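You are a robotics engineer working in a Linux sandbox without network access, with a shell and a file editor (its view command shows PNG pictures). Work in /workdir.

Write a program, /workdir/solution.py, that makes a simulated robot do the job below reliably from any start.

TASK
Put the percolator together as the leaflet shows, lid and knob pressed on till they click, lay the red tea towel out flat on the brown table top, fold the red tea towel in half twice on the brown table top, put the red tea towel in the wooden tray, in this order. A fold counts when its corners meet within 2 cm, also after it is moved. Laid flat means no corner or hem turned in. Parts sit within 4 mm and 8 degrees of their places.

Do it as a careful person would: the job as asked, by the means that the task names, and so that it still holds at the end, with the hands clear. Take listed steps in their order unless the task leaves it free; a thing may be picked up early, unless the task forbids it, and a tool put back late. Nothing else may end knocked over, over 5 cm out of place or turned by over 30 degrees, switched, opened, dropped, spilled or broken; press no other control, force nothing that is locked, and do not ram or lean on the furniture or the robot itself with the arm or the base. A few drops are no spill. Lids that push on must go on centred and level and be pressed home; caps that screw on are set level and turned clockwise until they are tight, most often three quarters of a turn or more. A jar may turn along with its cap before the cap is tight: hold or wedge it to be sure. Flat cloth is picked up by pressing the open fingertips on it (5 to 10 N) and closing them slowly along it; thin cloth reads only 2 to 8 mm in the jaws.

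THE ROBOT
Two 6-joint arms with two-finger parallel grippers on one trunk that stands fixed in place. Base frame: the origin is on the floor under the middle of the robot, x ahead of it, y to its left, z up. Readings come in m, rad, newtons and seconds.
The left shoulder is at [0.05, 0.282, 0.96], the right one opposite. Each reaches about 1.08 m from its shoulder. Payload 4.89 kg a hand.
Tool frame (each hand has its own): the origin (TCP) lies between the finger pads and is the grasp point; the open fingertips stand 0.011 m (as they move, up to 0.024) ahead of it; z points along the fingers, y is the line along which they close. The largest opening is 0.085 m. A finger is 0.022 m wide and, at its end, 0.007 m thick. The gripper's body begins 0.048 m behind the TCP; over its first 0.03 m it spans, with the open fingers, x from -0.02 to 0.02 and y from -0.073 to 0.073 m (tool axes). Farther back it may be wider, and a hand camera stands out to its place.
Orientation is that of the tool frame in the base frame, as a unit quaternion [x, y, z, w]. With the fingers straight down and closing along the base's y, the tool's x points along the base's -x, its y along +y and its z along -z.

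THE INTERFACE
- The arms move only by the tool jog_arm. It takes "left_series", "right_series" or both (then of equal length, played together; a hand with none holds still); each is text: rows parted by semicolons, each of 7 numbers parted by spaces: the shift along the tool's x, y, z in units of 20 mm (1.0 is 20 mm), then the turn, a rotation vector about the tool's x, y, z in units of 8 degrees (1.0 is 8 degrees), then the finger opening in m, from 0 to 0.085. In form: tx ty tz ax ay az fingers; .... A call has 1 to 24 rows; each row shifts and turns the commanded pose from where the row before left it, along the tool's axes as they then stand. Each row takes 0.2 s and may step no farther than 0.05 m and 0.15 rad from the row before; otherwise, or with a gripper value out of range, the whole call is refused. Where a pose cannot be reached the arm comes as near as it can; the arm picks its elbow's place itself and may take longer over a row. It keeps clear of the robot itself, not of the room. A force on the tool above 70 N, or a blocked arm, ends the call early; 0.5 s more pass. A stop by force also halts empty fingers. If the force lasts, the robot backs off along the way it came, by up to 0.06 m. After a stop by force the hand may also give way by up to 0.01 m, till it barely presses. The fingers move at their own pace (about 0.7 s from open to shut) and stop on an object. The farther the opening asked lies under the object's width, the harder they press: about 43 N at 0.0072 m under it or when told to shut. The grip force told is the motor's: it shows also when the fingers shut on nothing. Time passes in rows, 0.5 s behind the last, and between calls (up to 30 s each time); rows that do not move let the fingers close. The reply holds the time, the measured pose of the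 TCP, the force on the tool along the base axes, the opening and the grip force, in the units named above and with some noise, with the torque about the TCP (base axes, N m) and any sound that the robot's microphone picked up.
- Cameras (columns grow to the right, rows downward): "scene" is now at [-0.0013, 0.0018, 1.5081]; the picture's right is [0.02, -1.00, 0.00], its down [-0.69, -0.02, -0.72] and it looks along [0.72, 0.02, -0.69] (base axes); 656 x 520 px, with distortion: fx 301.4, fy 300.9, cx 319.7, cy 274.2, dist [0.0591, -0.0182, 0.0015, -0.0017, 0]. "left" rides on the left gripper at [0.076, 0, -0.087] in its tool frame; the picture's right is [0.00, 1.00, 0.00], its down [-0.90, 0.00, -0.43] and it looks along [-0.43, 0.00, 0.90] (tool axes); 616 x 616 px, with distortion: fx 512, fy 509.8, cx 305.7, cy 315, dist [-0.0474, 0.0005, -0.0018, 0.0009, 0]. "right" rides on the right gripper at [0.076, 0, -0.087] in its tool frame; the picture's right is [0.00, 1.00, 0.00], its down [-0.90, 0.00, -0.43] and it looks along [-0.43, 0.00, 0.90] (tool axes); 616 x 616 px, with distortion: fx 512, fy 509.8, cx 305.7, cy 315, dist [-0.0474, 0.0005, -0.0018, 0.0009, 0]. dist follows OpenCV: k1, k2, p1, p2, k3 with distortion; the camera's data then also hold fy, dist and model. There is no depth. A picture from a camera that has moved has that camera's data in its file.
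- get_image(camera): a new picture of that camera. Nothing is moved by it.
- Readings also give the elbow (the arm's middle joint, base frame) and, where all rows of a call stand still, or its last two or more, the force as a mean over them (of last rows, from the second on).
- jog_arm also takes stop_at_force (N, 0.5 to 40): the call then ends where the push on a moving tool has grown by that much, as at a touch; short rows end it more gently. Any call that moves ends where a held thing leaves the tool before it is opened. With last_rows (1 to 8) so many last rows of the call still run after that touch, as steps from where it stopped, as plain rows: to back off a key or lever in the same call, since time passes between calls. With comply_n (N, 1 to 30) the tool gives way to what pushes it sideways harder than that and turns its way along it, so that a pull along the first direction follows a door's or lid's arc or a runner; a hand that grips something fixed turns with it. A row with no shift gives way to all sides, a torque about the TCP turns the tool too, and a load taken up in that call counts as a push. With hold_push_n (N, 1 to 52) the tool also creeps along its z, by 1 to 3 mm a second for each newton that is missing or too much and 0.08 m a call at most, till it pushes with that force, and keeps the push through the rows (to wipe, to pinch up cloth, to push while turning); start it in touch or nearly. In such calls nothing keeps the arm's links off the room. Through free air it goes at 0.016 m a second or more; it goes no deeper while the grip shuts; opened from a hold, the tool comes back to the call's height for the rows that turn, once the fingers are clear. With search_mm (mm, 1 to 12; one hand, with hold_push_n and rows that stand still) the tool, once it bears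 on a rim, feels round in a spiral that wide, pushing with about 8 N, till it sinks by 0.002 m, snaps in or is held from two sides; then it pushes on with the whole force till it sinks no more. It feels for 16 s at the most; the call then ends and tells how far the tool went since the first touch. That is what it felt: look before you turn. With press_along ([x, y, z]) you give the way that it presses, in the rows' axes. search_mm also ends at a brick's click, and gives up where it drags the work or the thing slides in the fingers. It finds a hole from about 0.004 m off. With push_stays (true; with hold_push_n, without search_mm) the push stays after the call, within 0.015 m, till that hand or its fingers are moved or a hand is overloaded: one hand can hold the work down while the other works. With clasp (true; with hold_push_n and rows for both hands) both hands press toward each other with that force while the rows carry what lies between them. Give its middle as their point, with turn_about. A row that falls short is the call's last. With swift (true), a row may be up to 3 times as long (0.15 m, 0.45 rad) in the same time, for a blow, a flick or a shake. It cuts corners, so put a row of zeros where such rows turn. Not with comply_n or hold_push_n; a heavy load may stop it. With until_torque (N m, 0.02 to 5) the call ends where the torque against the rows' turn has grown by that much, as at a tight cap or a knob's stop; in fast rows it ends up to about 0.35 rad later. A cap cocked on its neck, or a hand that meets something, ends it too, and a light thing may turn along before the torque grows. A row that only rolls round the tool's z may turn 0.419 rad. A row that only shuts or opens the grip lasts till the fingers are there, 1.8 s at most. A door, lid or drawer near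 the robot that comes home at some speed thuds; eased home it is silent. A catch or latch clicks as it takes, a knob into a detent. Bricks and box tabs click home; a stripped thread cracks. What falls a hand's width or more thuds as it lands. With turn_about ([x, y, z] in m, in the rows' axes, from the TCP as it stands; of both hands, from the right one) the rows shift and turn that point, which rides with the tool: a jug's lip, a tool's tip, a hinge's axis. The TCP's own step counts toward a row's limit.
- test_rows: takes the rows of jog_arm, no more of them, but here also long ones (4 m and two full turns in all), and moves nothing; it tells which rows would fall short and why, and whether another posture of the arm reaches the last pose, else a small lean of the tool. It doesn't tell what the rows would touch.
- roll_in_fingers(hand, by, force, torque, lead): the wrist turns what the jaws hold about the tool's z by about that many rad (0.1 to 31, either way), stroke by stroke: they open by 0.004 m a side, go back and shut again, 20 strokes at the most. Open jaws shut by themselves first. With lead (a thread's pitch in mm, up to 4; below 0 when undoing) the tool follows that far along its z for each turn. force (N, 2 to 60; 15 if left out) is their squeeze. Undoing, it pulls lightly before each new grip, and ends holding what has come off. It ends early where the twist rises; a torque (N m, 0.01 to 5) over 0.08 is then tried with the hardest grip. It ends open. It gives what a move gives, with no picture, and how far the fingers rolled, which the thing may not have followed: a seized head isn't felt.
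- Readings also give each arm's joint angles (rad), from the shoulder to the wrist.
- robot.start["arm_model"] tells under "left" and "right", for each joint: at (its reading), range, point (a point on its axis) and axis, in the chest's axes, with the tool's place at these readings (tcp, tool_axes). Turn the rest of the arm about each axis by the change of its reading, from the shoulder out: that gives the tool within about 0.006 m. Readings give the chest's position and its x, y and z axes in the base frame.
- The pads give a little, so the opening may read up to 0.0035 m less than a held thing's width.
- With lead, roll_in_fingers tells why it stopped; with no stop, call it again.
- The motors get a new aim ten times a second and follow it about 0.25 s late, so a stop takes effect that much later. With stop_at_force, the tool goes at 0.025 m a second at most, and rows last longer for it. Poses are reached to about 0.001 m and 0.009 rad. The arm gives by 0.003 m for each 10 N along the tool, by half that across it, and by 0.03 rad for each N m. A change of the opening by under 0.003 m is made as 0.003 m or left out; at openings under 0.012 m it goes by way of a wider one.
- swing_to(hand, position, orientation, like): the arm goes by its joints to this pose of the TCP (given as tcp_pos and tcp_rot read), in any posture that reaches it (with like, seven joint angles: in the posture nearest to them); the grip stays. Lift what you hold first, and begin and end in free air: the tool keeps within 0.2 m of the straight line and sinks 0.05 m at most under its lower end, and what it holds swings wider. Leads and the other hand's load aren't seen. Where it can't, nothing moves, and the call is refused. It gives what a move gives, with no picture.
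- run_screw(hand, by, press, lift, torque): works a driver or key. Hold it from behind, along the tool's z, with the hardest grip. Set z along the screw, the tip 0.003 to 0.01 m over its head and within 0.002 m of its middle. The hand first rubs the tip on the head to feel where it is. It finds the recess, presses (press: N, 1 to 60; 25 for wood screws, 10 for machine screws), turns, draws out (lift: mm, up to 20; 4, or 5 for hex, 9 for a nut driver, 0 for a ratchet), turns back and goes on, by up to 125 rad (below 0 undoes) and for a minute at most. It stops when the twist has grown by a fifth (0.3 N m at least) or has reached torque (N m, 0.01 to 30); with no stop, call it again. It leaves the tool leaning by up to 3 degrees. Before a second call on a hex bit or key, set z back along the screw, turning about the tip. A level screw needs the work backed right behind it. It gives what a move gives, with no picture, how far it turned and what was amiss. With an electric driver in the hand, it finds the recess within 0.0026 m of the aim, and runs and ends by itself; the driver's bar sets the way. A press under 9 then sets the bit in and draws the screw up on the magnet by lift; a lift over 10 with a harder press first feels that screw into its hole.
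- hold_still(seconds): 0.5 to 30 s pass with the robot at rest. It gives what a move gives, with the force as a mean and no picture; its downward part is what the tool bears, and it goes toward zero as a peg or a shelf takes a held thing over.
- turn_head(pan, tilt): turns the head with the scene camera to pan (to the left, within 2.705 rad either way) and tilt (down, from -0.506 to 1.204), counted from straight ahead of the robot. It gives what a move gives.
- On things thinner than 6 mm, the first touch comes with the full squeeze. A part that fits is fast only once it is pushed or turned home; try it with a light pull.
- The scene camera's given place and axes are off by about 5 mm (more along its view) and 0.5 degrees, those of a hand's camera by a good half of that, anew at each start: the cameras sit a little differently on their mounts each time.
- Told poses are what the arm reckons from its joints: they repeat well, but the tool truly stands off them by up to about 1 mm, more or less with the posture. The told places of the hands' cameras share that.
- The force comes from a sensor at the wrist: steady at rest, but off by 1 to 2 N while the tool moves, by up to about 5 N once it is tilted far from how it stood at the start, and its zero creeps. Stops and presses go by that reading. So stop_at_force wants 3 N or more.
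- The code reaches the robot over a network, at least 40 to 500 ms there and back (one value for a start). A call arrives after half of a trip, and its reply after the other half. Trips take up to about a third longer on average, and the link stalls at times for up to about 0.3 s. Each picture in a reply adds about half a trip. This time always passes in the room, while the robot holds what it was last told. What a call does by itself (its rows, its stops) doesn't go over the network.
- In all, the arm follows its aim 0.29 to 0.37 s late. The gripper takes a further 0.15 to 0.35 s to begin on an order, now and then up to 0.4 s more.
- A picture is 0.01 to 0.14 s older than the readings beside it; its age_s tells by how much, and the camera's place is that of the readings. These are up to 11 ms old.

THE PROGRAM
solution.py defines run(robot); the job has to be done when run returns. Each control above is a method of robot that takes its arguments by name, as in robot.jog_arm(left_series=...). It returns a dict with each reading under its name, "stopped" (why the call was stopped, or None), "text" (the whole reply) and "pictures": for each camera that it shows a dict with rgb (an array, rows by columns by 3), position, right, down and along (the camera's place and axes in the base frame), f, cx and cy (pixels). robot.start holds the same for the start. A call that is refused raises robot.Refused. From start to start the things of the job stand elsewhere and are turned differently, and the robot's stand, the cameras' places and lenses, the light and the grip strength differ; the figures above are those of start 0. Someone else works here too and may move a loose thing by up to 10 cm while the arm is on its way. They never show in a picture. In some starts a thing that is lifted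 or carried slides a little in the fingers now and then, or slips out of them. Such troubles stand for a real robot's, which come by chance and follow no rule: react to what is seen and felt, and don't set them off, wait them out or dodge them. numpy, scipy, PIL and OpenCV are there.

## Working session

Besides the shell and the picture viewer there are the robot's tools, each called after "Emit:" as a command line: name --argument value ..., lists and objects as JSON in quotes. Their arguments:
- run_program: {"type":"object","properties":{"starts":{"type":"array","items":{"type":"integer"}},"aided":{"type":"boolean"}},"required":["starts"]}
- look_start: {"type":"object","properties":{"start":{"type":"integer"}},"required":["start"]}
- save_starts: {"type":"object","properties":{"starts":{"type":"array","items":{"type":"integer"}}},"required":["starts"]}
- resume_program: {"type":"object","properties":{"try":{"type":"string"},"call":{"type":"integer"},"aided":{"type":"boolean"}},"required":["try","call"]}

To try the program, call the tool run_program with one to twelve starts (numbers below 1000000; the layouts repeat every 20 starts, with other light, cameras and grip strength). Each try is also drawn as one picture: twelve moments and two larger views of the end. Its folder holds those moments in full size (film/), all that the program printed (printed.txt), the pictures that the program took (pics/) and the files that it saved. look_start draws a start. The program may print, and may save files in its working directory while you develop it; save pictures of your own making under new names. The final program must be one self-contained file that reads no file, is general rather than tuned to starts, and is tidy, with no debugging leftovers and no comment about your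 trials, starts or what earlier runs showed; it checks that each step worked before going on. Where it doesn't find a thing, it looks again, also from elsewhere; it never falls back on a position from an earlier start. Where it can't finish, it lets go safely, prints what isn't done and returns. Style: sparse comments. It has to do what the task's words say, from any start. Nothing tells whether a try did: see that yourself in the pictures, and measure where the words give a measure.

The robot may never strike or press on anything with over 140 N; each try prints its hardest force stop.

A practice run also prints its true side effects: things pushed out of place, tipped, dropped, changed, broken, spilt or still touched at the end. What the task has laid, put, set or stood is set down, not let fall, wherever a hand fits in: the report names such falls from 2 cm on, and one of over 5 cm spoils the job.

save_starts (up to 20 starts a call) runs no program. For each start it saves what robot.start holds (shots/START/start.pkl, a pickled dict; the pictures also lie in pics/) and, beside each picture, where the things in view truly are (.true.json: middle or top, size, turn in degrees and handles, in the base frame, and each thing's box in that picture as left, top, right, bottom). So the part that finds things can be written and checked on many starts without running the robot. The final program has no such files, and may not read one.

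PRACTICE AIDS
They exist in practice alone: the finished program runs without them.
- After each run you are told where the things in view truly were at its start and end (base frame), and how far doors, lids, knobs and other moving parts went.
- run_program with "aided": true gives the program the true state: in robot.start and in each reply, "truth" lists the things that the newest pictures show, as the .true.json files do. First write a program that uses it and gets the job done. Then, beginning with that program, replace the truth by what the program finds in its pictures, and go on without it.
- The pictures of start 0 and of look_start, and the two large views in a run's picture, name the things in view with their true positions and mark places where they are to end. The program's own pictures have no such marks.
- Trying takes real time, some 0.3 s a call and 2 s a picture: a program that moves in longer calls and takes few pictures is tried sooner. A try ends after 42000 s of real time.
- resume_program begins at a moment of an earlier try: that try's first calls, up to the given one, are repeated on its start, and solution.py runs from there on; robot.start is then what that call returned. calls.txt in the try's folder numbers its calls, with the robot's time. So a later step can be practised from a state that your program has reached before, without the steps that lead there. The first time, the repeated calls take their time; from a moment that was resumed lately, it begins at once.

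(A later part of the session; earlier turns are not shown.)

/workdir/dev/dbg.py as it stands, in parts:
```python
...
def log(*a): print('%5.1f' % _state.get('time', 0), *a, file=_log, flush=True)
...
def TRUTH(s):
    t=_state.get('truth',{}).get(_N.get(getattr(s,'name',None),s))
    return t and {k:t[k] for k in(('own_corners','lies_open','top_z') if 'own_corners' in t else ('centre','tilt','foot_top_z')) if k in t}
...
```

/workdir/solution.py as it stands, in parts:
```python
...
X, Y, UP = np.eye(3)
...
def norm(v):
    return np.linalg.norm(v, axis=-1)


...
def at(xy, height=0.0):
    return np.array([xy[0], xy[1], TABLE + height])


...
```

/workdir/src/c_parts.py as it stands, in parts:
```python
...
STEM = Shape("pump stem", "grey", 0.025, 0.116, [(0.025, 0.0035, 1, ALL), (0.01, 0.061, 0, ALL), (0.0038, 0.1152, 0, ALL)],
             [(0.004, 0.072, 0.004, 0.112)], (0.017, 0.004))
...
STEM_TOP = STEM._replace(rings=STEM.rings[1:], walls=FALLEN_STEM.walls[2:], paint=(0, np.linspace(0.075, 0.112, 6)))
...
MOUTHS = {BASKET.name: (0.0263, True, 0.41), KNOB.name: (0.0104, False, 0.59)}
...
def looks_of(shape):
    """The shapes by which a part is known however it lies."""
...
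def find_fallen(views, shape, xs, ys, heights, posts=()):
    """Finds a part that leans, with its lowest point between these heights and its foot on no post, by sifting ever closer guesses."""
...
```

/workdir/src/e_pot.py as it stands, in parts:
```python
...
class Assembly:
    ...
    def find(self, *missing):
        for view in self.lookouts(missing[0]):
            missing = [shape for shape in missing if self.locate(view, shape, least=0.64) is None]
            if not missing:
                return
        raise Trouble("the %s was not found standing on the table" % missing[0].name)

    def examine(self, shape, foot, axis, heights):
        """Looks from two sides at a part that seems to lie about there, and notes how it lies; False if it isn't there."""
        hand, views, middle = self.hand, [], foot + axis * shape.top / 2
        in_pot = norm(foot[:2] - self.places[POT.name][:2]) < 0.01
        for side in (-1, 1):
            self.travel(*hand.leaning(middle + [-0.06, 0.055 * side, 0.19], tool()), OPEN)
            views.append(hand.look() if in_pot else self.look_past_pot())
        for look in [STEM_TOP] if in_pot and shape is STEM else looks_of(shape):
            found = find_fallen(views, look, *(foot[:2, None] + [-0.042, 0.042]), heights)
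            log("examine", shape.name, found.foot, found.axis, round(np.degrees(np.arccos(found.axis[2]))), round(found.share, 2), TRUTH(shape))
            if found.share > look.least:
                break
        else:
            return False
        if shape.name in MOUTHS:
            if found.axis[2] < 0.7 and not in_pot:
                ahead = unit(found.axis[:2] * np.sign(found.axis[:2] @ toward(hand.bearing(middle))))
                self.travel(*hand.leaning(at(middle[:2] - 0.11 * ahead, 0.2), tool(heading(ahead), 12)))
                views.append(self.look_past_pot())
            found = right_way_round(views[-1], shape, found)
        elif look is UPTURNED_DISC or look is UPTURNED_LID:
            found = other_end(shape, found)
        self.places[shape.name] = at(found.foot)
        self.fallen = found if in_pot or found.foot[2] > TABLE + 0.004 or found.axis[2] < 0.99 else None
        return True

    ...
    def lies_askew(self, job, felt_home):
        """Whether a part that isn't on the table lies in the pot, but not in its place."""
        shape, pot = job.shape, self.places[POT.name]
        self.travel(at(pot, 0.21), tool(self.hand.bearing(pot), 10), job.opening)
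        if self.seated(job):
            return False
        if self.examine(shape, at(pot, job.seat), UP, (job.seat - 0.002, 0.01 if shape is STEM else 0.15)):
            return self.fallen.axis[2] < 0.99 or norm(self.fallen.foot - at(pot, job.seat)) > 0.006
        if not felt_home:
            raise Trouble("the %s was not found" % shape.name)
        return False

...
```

```bash
cd /workdir; cp solution.py /tmp/sol069.py; cp clean_v4.py solution.py; grep -h STOPPED runs/069*/log.txt | cut -c6- | sort | uniq -c; for s in 305 309 310; do echo == $s; grep -v -E "  pic|STOPPED" runs/069_start$s/log.txt | cut -c1-200 | awk '/INVERTED spreader/{p=1} p' | head -42; done
```

```text
      2    STOPPED "stopped in row 11 (right hand): the force on the tool changed by as much as was asked; the commanded pose now lies on the row's line, as far along as the tool got"
      1    STOPPED "stopped in row 12 (right hand): the force on the tool changed by as much as was asked; the commanded pose now lies on the row's line, as far along as the tool got"
      3    STOPPED "stopped in row 13 (right hand): the force on the tool changed by as much as was asked; the commanded pose now lies on the row's line, as far along as the tool got"
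     16    STOPPED "stopped in row 14 (right hand): the force on the tool changed by as much as was asked; the commanded pose now lies on the row's line, as far along as the tool got"
     11    STOPPED "stopped in row 2 (right hand): the force on the tool changed by as much as was asked; the commanded pose now lies on the row's line, as far along as the tool got"
      2    STOPPED "stopped in row 4 (right hand): the force on the tool changed by as much as was asked; the commanded pose now lies on the row's line, as far along as the tool got"
      3    STOPPED "stopped in row 5 (right hand): the force on the tool changed by as much as was asked; the commanded pose now lies on the row's line, as far along as the tool got"
      2    STOPPED "stopped in row 6 (right hand): the force on the tool changed by as much as was asked; the commanded pose now lies on the row's line, as far along as the tool got"
      1    STOPPED 'stopped in row 1 (right hand): the held thing left the tool; the commanded pose is now the measured one'
      1    STOPPED 'stopped in row 4 (right hand): the held thing left the tool; the commanded pose is now the measured one'
      1    STOPPED 'stopped in row 5 (right hand): the held thing left the tool; the commanded pose is now the measured one'
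      1    STOPPED 'stopped in row 6 (right hand): the held thing left the tool; the commanded pose is now the measured one'
      1    STOPPED 'stopped in row 7 (right hand): the held thing left the tool; the commanded pose is now the measured one'
      1    STOPPED 'stopped in row 8 (right hand): the held thing left the tool; the commanded pose is now the measured one'
== 305
124.3 INVERTED spreader disc {'centre': [0.679, -0.151, 0.747], 'tilt': 180, 'foot_top_z': [0.74, 0.754]}
128.7 locate spreader disc 0.02 [ 0.6788 -0.1515  0.74  ] 0.22
132.7 fallen? [ 0.6818 -0.1525  0.7435] [-0.1306  0.0416  0.9906] 0.93
138.1 examine spreader disc [ 0.6791 -0.1502  0.7433] [-0.058  -0.0768  0.9954] 6 0.73 {'centre': [0.679, -0.151, 0.747], 'tilt': 180, 'foot_top_z': [0.74, 0.754]}
138.1 examine spreader disc [ 0.6819 -0.1512  0.7478] [-0.2244 -0.024   0.9742] 13 0.27 {'centre': [0.679, -0.151, 0.747], 'tilt': 180, 'foot_top_z': [0.74, 0.754]}
143.1 fallen? [ 0.6798 -0.1516  0.7417] [ 0.0897 -0.0818  0.9926] 0.7
148.7 examine spreader disc [ 0.6812 -0.152   0.7414] [-0.1454  0.0568  0.9877] 9 0.59 {'centre': [0.679, -0.151, 0.747], 'tilt': 180, 'foot_top_z': [0.74, 0.754]}
148.7 examine spreader disc [ 0.6812 -0.1515  0.7483] [-0.196   0.0352  0.98  ] 11 0.3 {'centre': [0.679, -0.151, 0.747], 'tilt': 180, 'foot_top_z': [0.74, 0.754]}
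154.3 fallen? [ 1.0463 -0.2056  0.74  ] [-0. -0.  1.] 0.26
157.8 fallen? [0.9054 0.1507 0.74  ] [-0.  0.  1.] 0.25
161.0 fallen? [ 0.6802 -0.1508  0.7408] [ 0.0612 -0.0485  0.9969] 0.38
164.9 fallen? [0.8557 0.118  0.7472] [ 0.2309 -0.3324  0.9144] 0.38
170.6 fallen? [ 1.0491 -0.3036  0.74  ] [-0.  0.  1.] 0.28
174.5 fallen? [ 1.048  -0.3014  0.74  ] [0. 0. 1.] 0.24
178.3 fallen? [ 0.6823 -0.1511  0.74  ] [-0. -0.  1.] 0.3
181.4 seated [  0.2394  -0.7046 103.0349] 0.25 {'centre': [0.679, -0.151, 0.747], 'tilt': 180, 'foot_top_z': [0.74, 0.754]}
185.4 examine spreader disc [ 0.8844 -0.1674  0.8417] [ 0.0375 -0.0797  0.9961] 5 0.33 {'centre': [0.679, -0.151, 0.747], 'tilt': 180, 'foot_top_z': [0.74, 0.754]}
185.4 examine spreader disc [ 0.8894 -0.1697  0.8415] [0.0136 0.0099 0.9999] 1 0.58 {'centre': [0.679, -0.151, 0.747], 'tilt': 180, 'foot_top_z': [0.74, 0.754]}
185.4 FITTED spreader disc {'centre': [0.679, -0.151, 0.747], 'tilt': 180, 'foot_top_z': [0.74, 0.754]}
191.2 fallen? [ 0.6588 -0.3322  0.7423] [-0.0391  0.028   0.9988] 0.84
197.0 examine lid [ 0.6506 -0.3318  0.7408] [0.0906 0.0078 0.9959] 5 0.35 {'centre': [0.657, -0.331, 0.754], 'tilt': 0, 'foot_top_z': [0.74, 0.769]}
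197.0 examine lid [ 0.6579 -0.3317  0.7419] [-0.0379  0.0101  0.9992] 2 0.89 {'centre': [0.657, -0.331, 0.754], 'tilt': 0, 'foot_top_z': [0.74, 0.769]}
197.0 EMULATE
197.0 right [ 0.6702 -0.3344  0.782 ] [ 10.3925  48.8507   0.     -11.9944] [ 0.6543 -0.399   0.7715] [ 42.5    -73.6122   0.      30.    ] [ 0.67   -0.39    0.7718] [0.6124 0.3536 0.7071]
211.8 down [ 0.8419 -0.0499 -0.6497] [-5.2 -2.1  2.7]
213.2 across [(array([ 0.6711, -0.3343,  0.7829]), 19.6, array([-4., -1.,  7.]))] {'own_corners': [[0.742, 0.189, 0.741], [0.839, 0.172, 0.741], [0.982, 0.119, 0.741], [0.779, 0.081, 0.741]], 'lies_op
213.2 height 0.11548081536073436
221.8 upright [(array([ 0.6544, -0.3999,  0.7863]), 19.6, array([ 5., -2., -2.]))] {'own_corners': [[0.742, 0.189, 0.741], [0.839, 0.172, 0.741], [0.982, 0.119, 0.741], [0.779, 0.081, 0.741]], 'lies_o
225.6 stood [ 0.074   0.9494 -7.9808] [ 4.9 -2.  -2.8] {'centre': [0.681, -0.383, 0.773], 'tilt': 135, 'foot_top_z': [0.722, 0.824]}
233.6 INVERTED lid {'centre': [0.696, -0.373, 0.757], 'tilt': 151, 'foot_top_z': [0.718, 0.796]}
238.0 locate lid 0.02 [0. 0. 0.] 0.0
241.6 fallen? [ 0.6895 -0.3782  0.7472] [0.4337 0.2586 0.8631] 0.77
247.9 examine lid [ 0.691  -0.3776  0.7444] [0.3992 0.2489 0.8824] 28 0.68 {'centre': [0.696, -0.373, 0.757], 'tilt': 151, 'foot_top_z': [0.718, 0.796]}
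247.9 examine lid [ 0.6946 -0.3737  0.759 ] [0.3633 0.2168 0.9061] 25 0.56 {'centre': [0.696, -0.373, 0.757], 'tilt': 151, 'foot_top_z': [0.718, 0.796]}
255.7 down [-0.1199 -0.1323  0.0695] [-0.9 -0.4  1.8]
263.0 fallen? [ 0.6914 -0.3772  0.7452] [0.3937 0.2461 0.8857] 0.74
269.2 examine lid [ 0.6908 -0.3771  0.7448] [0.4033 0.2403 0.883 ] 28 0.67 {'centre': [0.696, -0.373, 0.757], 'tilt': 151, 'foot_top_z': [0.718, 0.796]}
269.2 examine lid [ 0.695  -0.374   0.7588] [0.3545 0.2224 0.9082] 25 0.57 {'centre': [0.696, -0.373, 0.757], 'tilt': 151, 'foot_top_z': [0.718, 0.796]}
277.2 down [-0.3861  0.1974 -0.8189] [-0.5 -0.4  0.9]
283.8 fallen? [ 0.6896 -0.3777  0.7479] [0.4243 0.2482 0.8708] 0.88
289.1 examine lid [ 0.6915 -0.3771  0.7442] [0.3962 0.2485 0.8839] 28 0.68 {'centre': [0.696, -0.373, 0.757], 'tilt': 151, 'foot_top_z': [0.718, 0.796]}
289.1 examine lid [ 0.6951 -0.3736  0.7586] [0.3466 0.2256 0.9105] 24 0.56 {'centre': [0.696, -0.373, 0.757], 'tilt': 151, 'foot_top_z': [0.718, 0.796]}
== 309
172.6 INVERTED spreader disc {'centre': [0.673, -0.383, 0.747], 'tilt': 180, 'foot_top_z': [0.74, 0.754]}
177.3 locate spreader disc 0.02 [ 0.672  -0.3844  0.7401] 0.22
181.1 fallen? [ 0.6736 -0.3861  0.7441] [-0.0925  0.1395  0.9859] 0.93
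186.6 examine spreader disc [ 0.6712 -0.3851  0.7424] [0.0028 0.0365 0.9993] 2 0.79 {'centre': [0.673, -0.383, 0.747], 'tilt': 180, 'foot_top_z': [0.74, 0.754]}
186.6 examine spreader disc [ 0.6743 -0.3847  0.7474] [-0.1833 -0.0411  0.9822] 11 0.28 {'centre': [0.673, -0.383, 0.747], 'tilt': 180, 'foot_top_z': [0.74, 0.754]}
191.4 fallen? [ 0.6757 -0.3846  0.7457] [-0.3781  0.0725  0.9229] 0.58
197.2 examine spreader disc [ 0.6706 -0.3844  0.7429] [ 0.0233 -0.0289  0.9993] 2 0.78 {'centre': [0.673, -0.383, 0.747], 'tilt': 180, 'foot_top_z': [0.74, 0.754]}
197.2 examine spreader disc [ 0.6743 -0.3846  0.7471] [-0.183  -0.0431  0.9822] 11 0.29 {'centre': [0.673, -0.383, 0.747], 'tilt': 180, 'foot_top_z': [0.74, 0.754]}
202.4 fallen? [ 1.0475 -0.1644  0.74  ] [ 0. -0.  1.] 0.26
206.0 fallen? [0.8731 0.1592 0.74  ] [-0. -0.  1.] 0.29
209.7 fallen? [0.944  0.1364 0.74  ] [-0. -0.  1.] 0.63
215.8 examine spreader disc [0.9623 0.1458 0.7556] [ 0.5251 -0.1794  0.8319] 34 0.24 {'centre': [0.673, -0.383, 0.747], 'tilt': 180, 'foot_top_z': [0.74, 0.754]}
215.8 examine spreader disc [0.978  0.1446 0.7587] [-0.3698 -0.4895  0.7897] 38 0.12 {'centre': [0.673, -0.383, 0.747], 'tilt': 180, 'foot_top_z': [0.74, 0.754]}
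221.0 fallen? [0.8817 0.1444 0.74  ] [ 0. -0.  1.] 0.44
226.6 fallen? [ 0.6738 -0.3858  0.7439] [-0.1335 -0.0291  0.9906] 1.0
232.4 examine spreader disc [ 0.6713 -0.3844  0.7418] [ 0.0305 -0.0443  0.9986] 3 0.74 {'centre': [0.673, -0.383, 0.747], 'tilt': 180, 'foot_top_z': [0.74, 0.754]}
232.4 examine spreader disc [ 0.6733 -0.3847  0.7487] [-0.1594 -0.0383  0.9865] 9 0.31 {'centre': [0.673, -0.383, 0.747], 'tilt': 180, 'foot_top_z': [0.74, 0.754]}
237.7 fallen? [ 1.0496 -0.2613  0.7401] [-0. -0.  1.] 0.26
241.5 fallen? [0.9498 0.0653 0.7493] [-0.2555  0.1747  0.9509] 0.26
245.2 seated [ -3.4015  -1.743  103.1724] 0.3 {'centre': [0.673, -0.383, 0.747], 'tilt': 180, 'foot_top_z': [0.74, 0.754]}
250.0 examine spreader disc [ 0.8673 -0.1469  0.8423] [0.1499 0.0385 0.9879] 9 0.32 {'centre': [0.673, -0.383, 0.747], 'tilt': 180, 'foot_top_z': [0.74, 0.754]}
250.0 examine spreader disc [ 0.8751 -0.1489  0.8413] [ 0.0106 -0.0034  0.9999] 1 0.44 {'centre': [0.673, -0.383, 0.747], 'tilt': 180, 'foot_top_z': [0.74, 0.754]}
250.0 STOP Trouble('the spreader disc was not found')
== 310
 92.9 INVERTED spreader disc {'centre': [0.679, -0.121, 0.747], 'tilt': 180, 'foot_top_z': [0.74, 0.754]}
 97.4 locate spreader disc 0.02 [ 0.6777 -0.1215  0.74  ] 0.21
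101.6 fallen? [ 0.6824 -0.1183  0.7472] [-0.4514 -0.1893  0.872 ] 0.75
107.2 examine spreader disc [ 0.6778 -0.1212  0.7406] [0.023  0.0362 0.9991] 2 0.69 {'centre': [0.679, -0.121, 0.747], 'tilt': 180, 'foot_top_z': [0.74, 0.754]}
107.2 examine spreader disc [ 0.6794 -0.1207  0.7479] [-0.1578 -0.036   0.9868] 9 0.35 {'centre': [0.679, -0.121, 0.747], 'tilt': 180, 'foot_top_z': [0.74, 0.754]}
112.5 fallen? [ 0.6777 -0.1206  0.7408] [0.0376 0.0355 0.9987] 0.68
118.3 examine spreader disc [ 0.6776 -0.1214  0.7415] [0.0007 0.0681 0.9977] 4 0.73 {'centre': [0.679, -0.121, 0.747], 'tilt': 180, 'foot_top_z': [0.74, 0.754]}
118.3 examine spreader disc [ 0.6792 -0.1209  0.7485] [-0.1437 -0.0161  0.9895] 8 0.38 {'centre': [0.679, -0.121, 0.747], 'tilt': 180, 'foot_top_z': [0.74, 0.754]}
123.8 fallen? [ 1.0405 -0.1699  0.74  ] [-0. -0.  1.] 0.3
127.4 fallen? [0.9335 0.1026 0.74  ] [-0.  0.  1.] 0.32
131.0 fallen? [ 0.6822 -0.1224  0.7435] [-0.3518  0.2112  0.9119] 0.78
136.8 examine spreader disc [ 0.6767 -0.1211  0.7421] [0.0363 0.0185 0.9992] 2 0.71 {'centre': [0.679, -0.121, 0.747], 'tilt': 180, 'foot_top_z': [0.74, 0.754]}
136.8 examine spreader disc [ 0.6802 -0.1209  0.7473] [-0.1355 -0.0486  0.9896] 8 0.38 {'centre': [0.679, -0.121, 0.747], 'tilt': 180, 'foot_top_z': [0.74, 0.754]}
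141.8 fallen? [0.9332 0.1111 0.7465] [-0.3213  0.1526  0.9346] 0.38
147.7 fallen? [ 1.0419 -0.2681  0.74  ] [-0. -0.  1.] 0.33
151.0 fallen? [ 1.0411 -0.266   0.74  ] [-0. -0.  1.] 0.26
154.8 fallen? [ 0.6797 -0.1194  0.74  ] [-0. -0.  1.] 0.33
158.6 seated [ -3.545   -1.9793 103.1102] 0.34 {'centre': [0.679, -0.121, 0.747], 'tilt': 180, 'foot_top_z': [0.74, 0.754]}
162.5 examine spreader disc [ 0.8758 -0.2103  0.8422] [0.1034 0.1139 0.9881] 9 0.27 {'centre': [0.679, -0.121, 0.747], 'tilt': 180, 'foot_top_z': [0.74, 0.754]}
162.5 examine spreader disc [ 0.8826 -0.2071  0.8415] [0.015  0.0079 0.9999] 1 0.38 {'centre': [0.679, -0.121, 0.747], 'tilt': 180, 'foot_top_z': [0.74, 0.754]}
162.5 STOP Trouble('the spreader disc was not found')
```

```bash
cd /workdir; sed -n 1,48p src/c_parts.py | cut -c1-200; python3 - <<'E'
import glob,re,collections
D=collections.defaultdict(list)
for f in sorted(glob.glob('runs/06[5-9]*/log.txt')):
    prev=None
    for l in open(f):
        m=re.match(r"\s*([\d.]+) examine (spreader disc|lid) \[(.*?)\] \[(.*?)\] (\d+) ([\d.]+) \{'centre': \[(.*?)\], 'tilt': (\d+)",l)
        if not m: continue
        t,n,foot,ax,tl,sh,c,tt=m.groups(); foot=[float(x) for x in foot.split()]; c=[float(x) for x in c.split(',')]
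        near=abs(foot[0]-c[0])<0.025 and abs(foot[1]-c[1])<0.025
        if prev==(t,n): D[key][-1].append(float(sh))
        else:
            key=(n,int(tt) if near else 'elsewhere', foot[2]>0.8); D[key].append([float(sh)])
        prev=(t,n)
for k in sorted(D,key=str): print(k,D[k])
S=collections.defaultdict(list)
for f in sorted(glob.glob('runs/0[456]*/log.txt')):
    for l in open(f):
        m=re.match(r"\s*([\d.]+) seated \[(.*?)\] ([\d.]+) \{'centre': \[(.*?)\], 'tilt': (\d+)",l)
        if m:
            z=round(float(m[2].split()[2])/5)*5; c=[float(x) for x in m[4].split(',')]
            S[z,c[2]>0.8 and int(m[5])<8].append(float(m[3]))
for k in sorted(S): v=sorted(S[k]); print(k,len(v),v[:6],v[len(v)//2],v[-3:])
E
```

```text
# The percolator's parts as the cameras see them

# rings: (radius, height, polarity, the part that shows); walls: (radius, height) at both ends;
# paint: (radius, height) of a plain ring; tilts: the span of tilts in which these edges show; least: the share of them to be seen
ALL, NEAR, OUTER = range(3)
Shape = namedtuple("Shape", "name colour radius top rings walls paint tilts least", defaults=[(0, 0.6), 0.54])
POT = Shape("pot", "blue", 0.05, 0.125, [(0.043, 0.125, 0, ALL), (0.0398, 0.125, -1, ALL), (0.05, 0.0, 0, NEAR)],
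            [(0.0497, 0.005, 0.0433, 0.12)], (0.036, 0.118))
STEM = Shape("pump stem", "grey", 0.025, 0.116, [(0.025, 0.0035, 1, ALL), (0.01, 0.061, 0, ALL), (0.0038, 0.1152, 0, ALL)],
             [(0.004, 0.072, 0.004, 0.112)], (0.017, 0.004))
BASKET = Shape("basket", "grey", 0.029, 0.038, [(0.029, 0.038, 1, ALL), (0.0263, 0.038, -1, ALL), (0.007, 0.037, 1, ALL),
                                                (0.0044, 0.037, -1, ALL), (0.029, 0.0, 0, NEAR)], [], (0.02, 0.03), least=0.7)
DISC = Shape("spreader disc", "grey", 0.03, 0.014, [(0.0297, 0.0033, 1, ALL), (0.008, 0.014, 0, ALL), (0.0044, 0.014, -1, ALL)],
             [], (0.026, 0.003))
LID = Shape("lid", "blue", 0.045, 0.029, [(0.0445, 0.0094, 0, ALL), (0.009, 0.029, 0, ALL)], [], (0.033, 0.013))
KNOB = Shape("knob", "green", 0.015, 0.026, [(0.015, 0.023, 1, ALL), (0.015, 0.0, 0, NEAR)], [(0.015, 0.003, 0.015, 0.02)],
             (0.008, 0.024))
FALLEN_STEM = STEM._replace(rings=[(0.025, 0.0, 0, NEAR), (0.025, 0.0037, 0, NEAR), (0.025, 0.0018, 0, ALL), (0.01, 0.06, 0, ALL)],
                            walls=[(0.004, h, 0.004, h + 0.02) for h in (0.014, 0.035, 0.072, 0.094)],
                            paint=(0, (0.06, 0.015, 0.11, 0.04, 0.085, 0.003)), tilts=(0, 1.85))
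STEM_TOP = STEM._replace(rings=STEM.rings[1:], walls=FALLEN_STEM.walls[2:], paint=(0, np.linspace(0.075, 0.112, 6)))
UPTURNED_DISC = DISC._replace(radius=0.008, rings=[(0.0297, 0.0137, 1, ALL), (0.0044, 0.014, -1, ALL)], paint=(0.026, 0.014), least=0.82)
UPTURNED_LID = LID._replace(radius=0.009, rings=[(0.0447, 0.021, 0, ALL), (0.0353, 0.029, -1, ALL)], paint=(0.03, 0.026), least=0.7)
PARTS = [STEM, BASKET, DISC, LID, KNOB]
# For the barrel-shaped parts: the radius of the mouth, whether it is at the top, and the share of its rim that has to show
MOUTHS = {BASKET.name: (0.0263, True, 0.41), KNOB.name: (0.0104, False, 0.59)}
Pose = namedtuple("Pose", "foot axis share")
WOOD = (0.31, 0.37)


def looks_of(shape):
    """The shapes by which a part is known however it lies."""
    r, top = shape.radius, shape.top
    barrel = shape._replace(rings=[(r, top, 0, ALL), (r, 0, 0, NEAR)], walls=[(r, 0.003, r, top - 0.003)],
                            paint=(0.4 * top, top / 2), tilts=(0, 1.6), least=0.54)
    outline = barrel._replace(rings=[(r, top - 0.001, 0, OUTER), (r, 0.001, 0, OUTER)], least=0.6)
    knob = [barrel._replace(least=0.72), outline._replace(tilts=(1.57, 1.6)), outline._replace(tilts=(0, 1.2))]
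    return [[FALLEN_STEM], [BASKET, barrel], [UPTURNED_DISC, DISC], [UPTURNED_LID, LID], knob][PARTS.index(shape)]


def pot_hull(foot):
    return np.array([foot + [*(r * toward(a)), h] for a in range(0, 360, 15) for r, h in ((0.05, 0), (0.044, 0.127), (0.01, 0.148))])


def edges_of(shape, foot, axis, eye, density=1.0):
    """The edges of a round thing that show from the eye; foot and axis may be arrays."""
('lid', 0, False) [[0.34, 0.9], [0.32, 0.94], [0.35, 0.97], [0.37, 0.96], [0.36, 0.99], [0.24, 0.98], [0.39, 0.99], [0.29, 0.91], [0.34, 0.81], [0.35, 0.98], [0.37, 0.96], [0.33, 0.96], [0.37, 0.96], [0.3, 0.94], [0.24, 0.88], [0.35, 0.89], [0.3, 0.89], [0.27, 0.83], [0.32, 0.73], [0.35, 0.97], [0.31, 0.94], [0.33, 0.83]]
('lid', 151, False) [[0.74], [0.7], [0.79], [0.65, 0.55], [0.64, 0.53], [0.68, 0.52], [0.66, 0.59], [0.68, 0.54], [0.61, 0.58], [0.66, 0.53], [0.6, 0.57], [0.66, 0.54], [0.65, 0.56], [0.64, 0.53], [0.61, 0.6], [0.66, 0.52], [0.69, 0.53], [0.59, 0.54], [0.7, 0.58], [0.71], [0.71], [0.68, 0.56], [0.67, 0.57], [0.68, 0.56], [0.69, 0.56], [0.66, 0.56], [0.68, 0.59], [0.68, 0.58], [0.7], [0.7, 0.52], [0.74], [0.71]]
('lid', 180, False) [[0.87], [0.96], [0.95], [0.95], [0.94]]
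('spreader disc', 'elsewhere', False) [[0.0, 0.0], [0.24, 0.12]]
('spreader disc', 'elsewhere', True) [[0.33, 0.58], [0.32, 0.44], [0.27, 0.38]]
('spreader disc', 0, False) [[0.34, 0.94], [0.36, 0.93], [0.35, 0.96], [0.32, 0.98], [0.28, 0.93], [0.48, 0.96], [0.28, 0.79], [0.47, 0.98], [0.34, 0.99], [0.32, 0.83], [0.36, 0.92], [0.25, 0.98], [0.43, 0.86], [0.36, 0.92], [0.32, 0.94], [0.32, 0.94], [0.28, 0.81], [0.28, 0.86], [0.28, 0.86], [0.44, 0.99], [0.35, 0.98], [0.32, 0.96], [0.33, 0.96], [0.28, 0.8], [0.28, 0.95], [0.37, 0.9], [0.22, 0.92], [0.38, 0.95]]
('spreader disc', 147, False) [[0.83]]
('spreader disc', 180, False) [[0.85], [0.92], [0.96], [0.76, 0.36], [0.92], [0.83], [0.83], [0.73, 0.27], [0.59, 0.3], [0.72, 0.36], [0.95], [0.79, 0.28], [0.78, 0.29], [0.74, 0.31], [0.69, 0.35], [0.73, 0.38], [0.71, 0.38], [0.75, 0.36], [0.92], [0.89]]
('spreader disc', 2, False) [[0.32, 0.86], [0.3, 0.82], [0.33, 0.8], [0.24, 0.76], [0.3, 0.66], [0.32, 0.79], [0.32, 0.74], [0.21, 0.74], [0.28, 0.66], [0.31, 0.78], [0.28, 0.79], [0.3, 0.85]]
(-740, False) 3 [0.0, 0.0, 0.0] 0.0 [0.0, 0.0, 0.0]
(5, True) 72 [0.38, 0.41, 0.41, 0.45, 0.45, 0.46] 0.52 [0.57, 0.57, 0.59]
(65, True) 71 [0.57, 0.58, 0.59, 0.59, 0.6, 0.6] 0.66 [0.78, 0.79, 0.79]
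(105, False) 5 [0.25, 0.29, 0.3, 0.31, 0.34] 0.3 [0.3, 0.31, 0.34]
(105, True) 56 [0.82, 0.85, 0.86, 0.86, 0.86, 0.88] 0.9 [0.95, 0.95, 0.95]
(115, True) 1 [0.97] 0.97 [0.97]
(120, False) 2 [0.21, 0.22] 0.22 [0.21, 0.22]
(120, True) 57 [0.32, 0.86, 0.89, 0.92, 0.93, 0.93] 0.96 [0.99, 0.99, 0.99]
(135, False) 7 [0.12, 0.14, 0.16, 0.16, 0.17, 0.17] 0.16 [0.17, 0.17, 0.19]
(135, True) 67 [0.78, 0.79, 0.79, 0.79, 0.81, 0.84] 0.95 [0.98, 0.98, 1.0]
(140, True) 9 [0.86, 0.86, 0.88, 0.88, 0.9, 0.9] 0.9 [0.9, 0.98, 1.0]
```

```bash
cd /workdir; python3 - <<'E'
e=open('src/e_pot.py').read(); c=open('src/c_parts.py').read()
def rep(a,b):
    global e
    assert e.count(a)==1,a
    e=e.replace(a,b)
i=e.index("        for look in [STEM_TOP] if in_pot"); j=e.index("        if shape.name in MOUTHS:\n            if found.axis[2] < 0.7")
e=e[:i]+'''        finds = [(look, find_fallen(views, look, *(foot[:2, None] + [-0.042, 0.042]), heights))
                 for look in ([STEM_TOP] if in_pot and shape is STEM else looks_of(shape))]
        log("examine", shape.name, [(f.foot, round(np.degrees(np.arccos(f.axis[2]))), round(f.share, 2)) for _, f in finds], TRUTH(shape))
        finds = [(look, found) for look, found in finds if found.share > look.least]
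        if not finds:
            return False
        look, found = finds[0] if shape.name in MOUTHS else max(finds, key=lambda find: find[1].share)
'''+e[j:]
rep('''        if self.examine(shape, at(pot, job.seat), UP, (job.seat - 0.002, 0.01 if shape is STEM else 0.15)):
            return self.fallen.axis[2] < 0.99 or norm(self.fallen.foot - at(pot, job.seat)) > 0.006
        if not felt_home:
''','''        seen = self.examine(shape, at(pot, job.seat), UP, (job.seat - 0.002, 0.01 if shape is STEM else 0.15))
        if seen and (self.fallen.axis[2] < 0.99 or norm(self.fallen.foot - at(pot, job.seat)) > 0.006):
            return True
        if not (felt_home or seen and self.fallen.share > 0.7):
''')
c=c.replace(", paint=(0.026, 0.014), least=0.82)",", paint=(0.026, 0.014))").replace(", paint=(0.03, 0.026), least=0.7)",", paint=(0.03, 0.026))")
open('src/e_pot.py','w').write(e); open('src/c_parts.py','w').write(c)
E
cat src/[a-y]_*.py dev/dbg.py dev/inv4.py > solution.py; echo CAP=700 >> solution.py; python3 -c "import ast;ast.parse(open('solution.py').read())"
```

```text
(no output)
```

Emit:
run_program --starts '[300,305,309,310,313,314,315,316]' --aided true

```text
start 300: the program ran to its end; ended at 332 s after 177 calls; force stops 0; side effects: none; picture: runs/070_start300/film.png
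truly, at the start (base frame, m): percolator pot middle [0.918, -0.2, 0.802], turned 0.0 degrees; pump stem middle [0.712, -0.254, 0.798], turned -54.0 degrees; grounds basket middle [0.946, -0.402, 0.759], turned -149.0 degrees; spreader disc middle [0.659, -0.014, 0.747], turned -9.0 degrees; percolator lid middle [0.713, -0.374, 0.754], turned 22.0 degrees; lid knob middle [0.924, -0.32, 0.753], turned 26.0 degrees; red tea towel middle [0.885, 0.067, 0.759], its own corners [[0.805, 0.096, 0.741], [0.902, 0.114, 0.743], [1.059, 0.069, 0.741], [0.885, -0.024, 0.741]], 28% lying open; brown table top top [0.91, 0.1, 0.74], turned -90.0 degrees; wooden tray inside top [0.839, 0.455, 0.744], turned -89.0 degrees; wooden tray middle [0.839, 0.455, 0.755], turned -89.0 degrees
truly, at the end (base frame, m): percolator pot middle [0.918, -0.2, 0.802], turned 0.0 degrees; spreader disc middle [0.915, -0.198, 0.85], turned -32.0 degrees; percolator lid middle [0.915, -0.2, 0.873], turned 124.0 degrees; lid knob middle [0.924, -0.32, 0.753], turned 26.0 degrees; red tea towel middle [0.885, 0.067, 0.759], its own corners [[0.805, 0.096, 0.741], [0.902, 0.114, 0.743], [1.059, 0.069, 0.741], [0.885, -0.024, 0.741]], 28% lying open; brown table top top [0.91, 0.1, 0.74], turned -90.0 degrees; wooden tray inside top [0.839, 0.455, 0.744], turned -89.0 degrees; leaflet middle [1.114, -0.34, 0.873], turned -90.0 degrees
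Done. [147, 151]

start 305: the program ran to its end; ended at 287 s after 170 calls; force stops 0; side effects: none; picture: runs/070_start305/film.png
truly, at the start (base frame, m): percolator pot middle [0.889, -0.167, 0.802], turned 92.0 degrees; pump stem middle [0.784, -0.289, 0.798], turned 32.0 degrees; grounds basket middle [0.84, -0.382, 0.759], turned 159.0 degrees; spreader disc middle [0.778, -0.124, 0.747], turned -76.0 degrees; percolator lid middle [0.657, -0.331, 0.754], turned -34.0 degrees; lid knob middle [0.963, -0.406, 0.753], turned -41.0 degrees; red tea towel middle [0.813, 0.149, 0.758], its own corners [[0.742, 0.189, 0.741], [0.839, 0.172, 0.741], [0.982, 0.119, 0.741], [0.779, 0.081, 0.741]], 25% lying open; wooden tray inside top [0.859, 0.425, 0.744], turned -59.0 degrees
truly, at the end (base frame, m): percolator pot middle [0.889, -0.167, 0.802], turned 92.0 degrees; spreader disc middle [0.889, -0.17, 0.85], turned -7.0 degrees; percolator lid middle [0.889, -0.169, 0.873], turned -172.0 degrees; lid knob middle [0.963, -0.406, 0.753], turned -41.0 degrees; red tea towel middle [0.813, 0.149, 0.758], its own corners [[0.742, 0.189, 0.741], [0.839, 0.172, 0.741], [0.982, 0.119, 0.741], [0.779, 0.081, 0.741]], 25% lying open; wooden tray inside top [0.859, 0.425, 0.744], turned -59.0 degrees; leaflet middle [1.114, -0.34, 0.873], turned -90.0 degrees
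Done. [180, 151]

start 309: the program ran to its end; ended at 310 s after 178 calls; force stops 0; side effects: none; picture: runs/070_start309/film.png
truly, at the start (base frame, m): percolator pot middle [0.875, -0.143, 0.802], turned 93.0 degrees; pump stem middle [0.672, -0.382, 0.798], turned 155.0 degrees; grounds basket middle [0.832, -0.284, 0.759], turned -178.0 degrees; spreader disc middle [0.722, -0.273, 0.747], turned -79.0 degrees; percolator lid middle [0.872, -0.426, 0.754], turned -130.0 degrees; lid knob middle [0.746, -0.072, 0.753], turned 176.0 degrees; red tea towel middle [0.894, 0.124, 0.76], its own corners [[0.819, 0.128, 0.741], [0.908, 0.166, 0.742], [1.039, 0.19, 0.741], [0.897, 0.03, 0.741]], 25% lying open; brown table top top [0.91, 0.1, 0.74], turned -90.0 degrees; wooden tray inside top [0.867, 0.333, 0.744], turned -89.0 degrees; wooden tray middle [0.867, 0.333, 0.755], turned -89.0 degrees
truly, at the end (base frame, m): percolator pot middle [0.875, -0.144, 0.802], turned 93.0 degrees; percolator lid middle [0.875, -0.146, 0.873], turned -12.0 degrees; lid knob middle [0.746, -0.072, 0.753], turned 176.0 degrees; red tea towel middle [0.894, 0.124, 0.76], its own corners [[0.819, 0.128, 0.741], [0.908, 0.166, 0.742], [1.039, 0.19, 0.741], [0.897, 0.03, 0.741]], 25% lying open; brown table top top [0.91, 0.1, 0.74], turned -90.0 degrees; wooden tray inside top [0.867, 0.333, 0.744], turned -89.0 degrees; leaflet middle [1.119, -0.299, 0.873], turned -88.0 degrees
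Done. [146, 151]

start 310: the program ran to its end; ended at 434 s after 239 calls; force stops 0; side effects: none; picture: runs/070_start310/film.png
truly, at the start (base frame, m): percolator pot middle [0.887, -0.207, 0.802], turned -3.0 degrees; pump stem middle [0.816, -0.076, 0.798], turned 41.0 degrees; grounds basket middle [0.921, -0.438, 0.759], turned 163.0 degrees; spreader disc middle [0.681, -0.078, 0.747], turned -161.0 degrees; percolator lid middle [0.679, -0.288, 0.754], turned -84.0 degrees; lid knob middle [0.66, -0.195, 0.753], turned -176.0 degrees; red tea towel middle [0.923, 0.129, 0.759], its own corners [[0.844, 0.139, 0.741], [0.94, 0.171, 0.741], [1.074, 0.174, 0.741], [0.934, -0.001, 0.741]], 27% lying open; brown table top top [0.91, 0.1, 0.74], turned -90.0 degrees; wooden tray inside top [0.936, 0.412, 0.744], turned -119.0 degrees
truly, at the end (base frame, m): percolator pot middle [0.887, -0.207, 0.802], turned -3.0 degrees; pump stem middle [0.884, -0.206, 0.802], turned 30.0 degrees; percolator lid middle [0.884, -0.207, 0.873], turned 87.0 degrees; lid knob middle [0.66, -0.195, 0.753], turned -176.0 degrees; red tea towel middle [0.923, 0.129, 0.759], its own corners [[0.844, 0.139, 0.741], [0.94, 0.171, 0.741], [1.074, 0.174, 0.741], [0.934, -0.001, 0.741]], 27% lying open; brown table top top [0.91, 0.1, 0.74], turned -90.0 degrees; wooden tray inside top [0.936, 0.412, 0.744], turned -119.0 degrees; leaflet middle [1.109, -0.309, 0.873], turned -90.0 degrees
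Done. [180, 151]

start 313: the program ran to its end; ended at 368 s after 178 calls; force stops 0; side effects: none; picture: runs/070_start313/film.png
truly, at the start (base frame, m): percolator pot middle [0.844, -0.103, 0.802], turned -6.0 degrees; pump stem middle [0.876, 0.006, 0.798], turned 115.0 degrees; grounds basket middle [0.672, -0.21, 0.759], turned -80.0 degrees; spreader disc middle [0.84, -0.289, 0.747], turned -16.0 degrees; percolator lid middle [0.677, -0.072, 0.754], turned 78.0 degrees; lid knob middle [0.695, -0.29, 0.753], turned -128.0 degrees; red tea towel middle [0.938, 0.18, 0.758], its own corners [[0.842, 0.189, 0.741], [0.946, 0.221, 0.741], [1.087, 0.255, 0.741], [0.928, 0.081, 0.741]], 31% lying open; brown table top top [0.91, 0.2, 0.74], turned -90.0 degrees; wooden tray inside top [0.823, 0.461, 0.744], turned -115.0 degrees; wooden tray middle [0.823, 0.461, 0.755], turned -115.0 degrees
truly, at the end (base frame, m): percolator pot middle [0.846, -0.101, 0.802], turned -6.0 degrees; percolator lid middle [0.844, -0.1, 0.873], turned -78.0 degrees; lid knob middle [0.695, -0.29, 0.753], turned -128.0 degrees; red tea towel middle [0.938, 0.18, 0.758], its own corners [[0.842, 0.189, 0.741], [0.946, 0.221, 0.741], [1.087, 0.255, 0.741], [0.928, 0.081, 0.741]], 31% lying open; brown table top top [0.91, 0.2, 0.74], turned -90.0 degrees; wooden tray inside top [0.823, 0.461, 0.744], turned -115.0 degrees; leaflet middle [1.112, -0.25, 0.873], turned -90.0 degrees
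Done. [180, 151]

start 314: the program ran to its end; ended at 330 s after 178 calls; force stops 0; side effects: none; picture: runs/070_start314/film.png
truly, at the start (base frame, m): percolator pot middle [0.901, -0.19, 0.802], turned -12.0 degrees; pump stem middle [0.8, -0.059, 0.798], turned 68.0 degrees; grounds basket middle [0.863, -0.368, 0.759], turned 123.0 degrees; spreader disc middle [0.701, -0.041, 0.747], turned -87.0 degrees; percolator lid middle [0.709, -0.294, 0.754], turned -127.0 degrees; lid knob middle [0.875, -0.08, 0.753], turned -176.0 degrees; red tea towel middle [0.877, 0.115, 0.761], its own corners [[0.785, 0.114, 0.741], [0.883, 0.157, 0.745], [1.016, 0.194, 0.741], [0.861, 0.042, 0.741]], 25% lying open; brown table top top [0.91, 0.15, 0.74], turned -90.0 degrees; wooden tray inside top [0.841, 0.376, 0.744], turned -98.0 degrees
truly, at the end (base frame, m): percolator pot middle [0.902, -0.189, 0.802], turned -12.0 degrees; pump stem middle [0.898, -0.188, 0.802], turned 58.0 degrees; spreader disc middle [0.899, -0.188, 0.85], turned -65.0 degrees; percolator lid middle [0.899, -0.188, 0.873], turned -176.0 degrees; lid knob middle [0.875, -0.08, 0.753], turned -176.0 degrees; red tea towel middle [0.877, 0.115, 0.761], its own corners [[0.785, 0.114, 0.741], [0.883, 0.157, 0.745], [1.016, 0.194, 0.741], [0.861, 0.042, 0.741]], 25% lying open; brown table top top [0.91, 0.15, 0.74], turned -90.0 degrees; wooden tray inside top [0.841, 0.376, 0.744], turned -98.0 degrees; leaflet middle [1.117, -0.298, 0.873], turned -91.0 degrees
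Done. [180, 151]

start 315: the program ran to its end; ended at 421 s after 194 calls; force stops 0; side effects: none; picture: runs/070_start315/film.png
truly, at the start (base frame, m): percolator pot middle [0.802, -0.204, 0.802], turned 174.0 degrees; pump stem middle [0.657, 0.053, 0.798], turned -151.0 degrees; grounds basket middle [0.888, -0.45, 0.759], turned -70.0 degrees; spreader disc middle [0.685, -0.053, 0.747], turned 28.0 degrees; percolator lid middle [0.725, -0.394, 0.754], turned 33.0 degrees; lid knob middle [0.671, -0.207, 0.753], turned -172.0 degrees; red tea towel middle [0.901, 0.158, 0.759], its own corners [[0.801, 0.152, 0.741], [0.894, 0.202, 0.741], [1.053, 0.233, 0.741], [0.909, 0.085, 0.741]], 28% lying open; brown table top top [0.91, 0.1, 0.74], turned -90.0 degrees; wooden tray inside top [0.802, 0.432, 0.744], turned -86.0 degrees
truly, at the end (base frame, m): percolator pot middle [0.803, -0.203, 0.802], turned 175.0 degrees; pump stem middle [0.806, -0.204, 0.802], turned -174.0 degrees; spreader disc middle [0.806, -0.203, 0.85], turned -123.0 degrees; percolator lid middle [0.805, -0.203, 0.873], turned -141.0 degrees; lid knob middle [0.671, -0.207, 0.753], turned -172.0 degrees; red tea towel middle [0.901, 0.158, 0.759], its own corners [[0.801, 0.152, 0.741], [0.894, 0.202, 0.741], [1.053, 0.233, 0.741], [0.909, 0.085, 0.741]], 28% lying open; brown table top top [0.91, 0.1, 0.74], turned -90.0 degrees; wooden tray inside top [0.802, 0.432, 0.744], turned -86.0 degrees; leaflet middle [1.071, -0.315, 0.873], turned -91.0 degrees
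Done. [147, 151]

start 316: the program ran to its end; ended at 359 s after 189 calls; force stops 0; side effects: none; picture: runs/070_start316/film.png
truly, at the start (base frame, m): percolator pot middle [0.821, -0.121, 0.802], turned -7.0 degrees; pump stem middle [0.646, -0.084, 0.798], turned -56.0 degrees; grounds basket middle [0.794, -0.273, 0.759], turned 162.0 degrees; spreader disc middle [0.901, -0.367, 0.747], turned 55.0 degrees; percolator lid middle [0.67, -0.258, 0.754], turned -27.0 degrees; lid knob middle [0.769, -0.405, 0.753], turned 76.0 degrees; red tea towel middle [0.88, 0.064, 0.756], its own corners [[0.806, 0.121, 0.741], [0.907, 0.094, 0.743], [1.058, 0.054, 0.741], [0.842, -0.041, 0.741]], 31% lying open; brown table top top [0.91, 0.1, 0.74], turned -90.0 degrees; wooden tray inside top [0.894, 0.363, 0.744], turned -64.0 degrees; leaflet middle [1.063, -0.286, 0.873], turned -89.0 degrees
truly, at the end (base frame, m): percolator pot middle [0.821, -0.121, 0.802], turned -7.0 degrees; percolator lid middle [0.819, -0.121, 0.873], turned -134.0 degrees; lid knob middle [0.769, -0.405, 0.753], turned 76.0 degrees; red tea towel middle [0.88, 0.064, 0.756], its own corners [[0.806, 0.121, 0.741], [0.907, 0.094, 0.743], [1.058, 0.054, 0.741], [0.842, -0.041, 0.741]], 31% lying open; brown table top top [0.91, 0.1, 0.74], turned -90.0 degrees; wooden tray inside top [0.894, 0.363, 0.744], turned -64.0 degrees; leaflet middle [1.063, -0.286, 0.873], turned -89.0 degrees
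Done. [148, 151]
```

```bash
cd /workdir; grep -h -E "FITTED (spreader|lid)|out of reach|leant" runs/070*/log.txt | cut -c1-170; cat dev/inv2.py dev/inv3.py; cat build.py
```

```text
189.9 FITTED spreader disc {'centre': [0.915, -0.199, 0.85], 'tilt': 0, 'foot_top_z': [0.843, 0.857]}
332.0 FITTED lid {'centre': [0.915, -0.2, 0.873], 'tilt': 0, 'foot_top_z': [0.858, 0.887]}
159.5 FITTED spreader disc {'centre': [0.889, -0.17, 0.85], 'tilt': 0, 'foot_top_z': [0.843, 0.857]}
286.4 FITTED lid {'centre': [0.889, -0.169, 0.873], 'tilt': 0, 'foot_top_z': [0.858, 0.887]}
175.9 FITTED spreader disc {'centre': [0.875, -0.147, 0.85], 'tilt': 0, 'foot_top_z': [0.843, 0.857]}
310.0 FITTED lid {'centre': [0.875, -0.146, 0.873], 'tilt': 0, 'foot_top_z': [0.858, 0.887]}
222.1 FITTED spreader disc {'centre': [0.885, -0.206, 0.85], 'tilt': 0, 'foot_top_z': [0.843, 0.857]}
433.5 FITTED lid {'centre': [0.884, -0.207, 0.873], 'tilt': 0, 'foot_top_z': [0.858, 0.887]}
209.1 FITTED spreader disc {'centre': [0.842, -0.101, 0.85], 'tilt': 0, 'foot_top_z': [0.843, 0.857]}
367.2 FITTED lid {'centre': [0.844, -0.1, 0.873], 'tilt': 0, 'foot_top_z': [0.858, 0.887]}
187.4 FITTED spreader disc {'centre': [0.898, -0.189, 0.85], 'tilt': 0, 'foot_top_z': [0.843, 0.857]}
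329.7 FITTED lid {'centre': [0.899, -0.188, 0.873], 'tilt': 0, 'foot_top_z': [0.858, 0.887]}
258.1 FITTED spreader disc {'centre': [0.805, -0.204, 0.85], 'tilt': 0, 'foot_top_z': [0.843, 0.857]}
420.7 FITTED lid {'centre': [0.805, -0.203, 0.873], 'tilt': 0, 'foot_top_z': [0.858, 0.887]}
212.7 FITTED spreader disc {'centre': [0.818, -0.121, 0.85], 'tilt': 0, 'foot_top_z': [0.843, 0.857]}
359.0 FITTED lid {'centre': [0.819, -0.121, 0.873], 'tilt': 0, 'foot_top_z': [0.858, 0.887]}

# dev only: turn a part over, then let the program right it
def run(robot):
    rig = Rig(Spy(robot)); a = Assembly(rig)
    try:
        a.find(POT, *PARTS)
        pick = int(abs(rig.right.pos[0] * 1e4) + abs(rig.right.pos[1] * 1e7)) % 3
        shape = (BASKET, KNOB, STEM)[pick]
        a.trace(shape)
        if shape is STEM:
            fp = a.free_places; a.free_places = lambda s, t, y: fp(s, t, y)[int(rig.reply['time'] * 10) % 25:] if t else []
            a.fallen = Pose(a.places[shape.name], unit([0.01, 0, 1]), 1); a.turn_up(shape); rig.right.move((at(rig.right.pos, 0.22),))
            a.free_places = fp
        else:
            a.fallen = Pose(a.places[shape.name] + UP * shape.top, unit([0.01, 0, -1]), 1); a.turn_up(shape); rig.right.move((at(rig.right.pos, 0.22),))
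            a.trace(shape); log('LAID', TRUTH(shape), a.fallen)
            a.fallen = other_end(shape, a.fallen); a.turn_up(shape); rig.right.move((at(rig.right.pos, 0.22),))
        for _ in range(5):
            a.trace(shape); log('NOW', TRUTH(shape), a.fallen)
            if not a.fallen or a.fallen.axis[2] > 0.8: break
            a.turn_up(shape); rig.right.move((at(rig.right.pos, 0.22),))
        print('Done.', shape.name, TRUTH(shape))
    except Cap: print('CAP')
    except Trouble as why:
        print('Stopped', shape.name, repr(why)); log('STOP', repr(why))

# dev only: turn a part over, then let the program right it
def run(robot):
    rig = Rig(Spy(robot)); a = Assembly(rig)
    try:
        a.find(POT, *PARTS)
        pick = int(abs(rig.right.pos[0] * 1e4) + abs(rig.right.pos[1] * 1e7)) % 3
        shape = KNOB
        a.trace(shape)
        if shape is STEM:
            fp = a.free_places; a.free_places = lambda s, t, y: fp(s, t, y)[int(rig.reply['time'] * 10) % 25:] if t else []
            a.fallen = Pose(a.places[shape.name], unit([0.01, 0, 1]), 1); a.turn_up(shape); rig.right.move((at(rig.right.pos, 0.22),))
            a.free_places = fp
        else:
            a.fallen = Pose(a.places[shape.name] + UP * shape.top, unit([0.01, 0, -1]), 1); a.turn_up(shape); rig.right.move((at(rig.right.pos, 0.22),))
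            a.trace(shape); log('LAID', TRUTH(shape), a.fallen)
            a.fallen = other_end(shape, a.fallen); a.turn_up(shape); rig.right.move((at(rig.right.pos, 0.22),))
        for _ in range(7):
            a.trace(shape); log('NOW', TRUTH(shape), a.fallen)
            if not a.fallen or a.fallen.axis[2] > 0.8: break
            a.turn_up(shape); rig.right.move((at(rig.right.pos, 0.22),))
        print('Done.', shape.name, TRUTH(shape))
    except Cap: print('CAP')
    except Trouble as why:
        print('Stopped', shape.name, repr(why)); log('STOP', repr(why))
# clean build: src/ without the development lines -> solution.py
import ast, glob, re, builtins, sys
text=''.join(open(f).read() for f in sorted(glob.glob('/workdir/src/[a-z]_*.py')))
text=''.join(l for l in text.splitlines(True) if not re.match(r'\s*(log|SHOT|SCENE)\(',l))
tree=ast.parse(text)
loads=[n.id for n in ast.walk(tree) if isinstance(n,ast.Name) and isinstance(n.ctx,ast.Load)]
attrs=[n.attr for n in ast.walk(tree) if isinstance(n,ast.Attribute) and isinstance(n.ctx,ast.Load)]
stores={n.id for n in ast.walk(tree) if isinstance(n,ast.Name) and not isinstance(n.ctx,ast.Load)}
defs={n.name for n in ast.walk(tree) if isinstance(n,(ast.FunctionDef,ast.ClassDef))}
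args={n.arg for n in ast.walk(tree) if isinstance(n,ast.arg)}|{n.name for n in ast.walk(tree) if isinstance(n,ast.ExceptHandler)}
imps={(a.asname or a.name) for n in ast.walk(tree) if isinstance(n,(ast.Import,ast.ImportFrom)) for a in n.names}
print('undefined',set(loads)-stores-defs-args-imps-set(dir(builtins)))
print('unused',{d for d in defs|imps|stores if d not in loads and d not in attrs and d not in('run','__init__','_')})
print('attrs never read',{n.attr for n in ast.walk(tree) if isinstance(n,ast.Attribute) and isinstance(n.ctx,ast.Store)}-set(attrs))
for f in ast.walk(tree):
    if isinstance(f,ast.FunctionDef):
        names=[n for n in ast.walk(f) if isinstance(n,ast.Name)]
        u=({n.id for n in names if isinstance(n.ctx,ast.Store)}|{a.arg for a in f.args.args})-{n.id for n in names if isinstance(n.ctx,ast.Load)}-{'_','self'}
        if u: print('unused in',f.name,u)
print(len(text.splitlines()),'lines; longest',max(map(len,text.splitlines())))
open(sys.argv[1] if len(sys.argv)>1 else '/workdir/solution.py','w').write(text)
```

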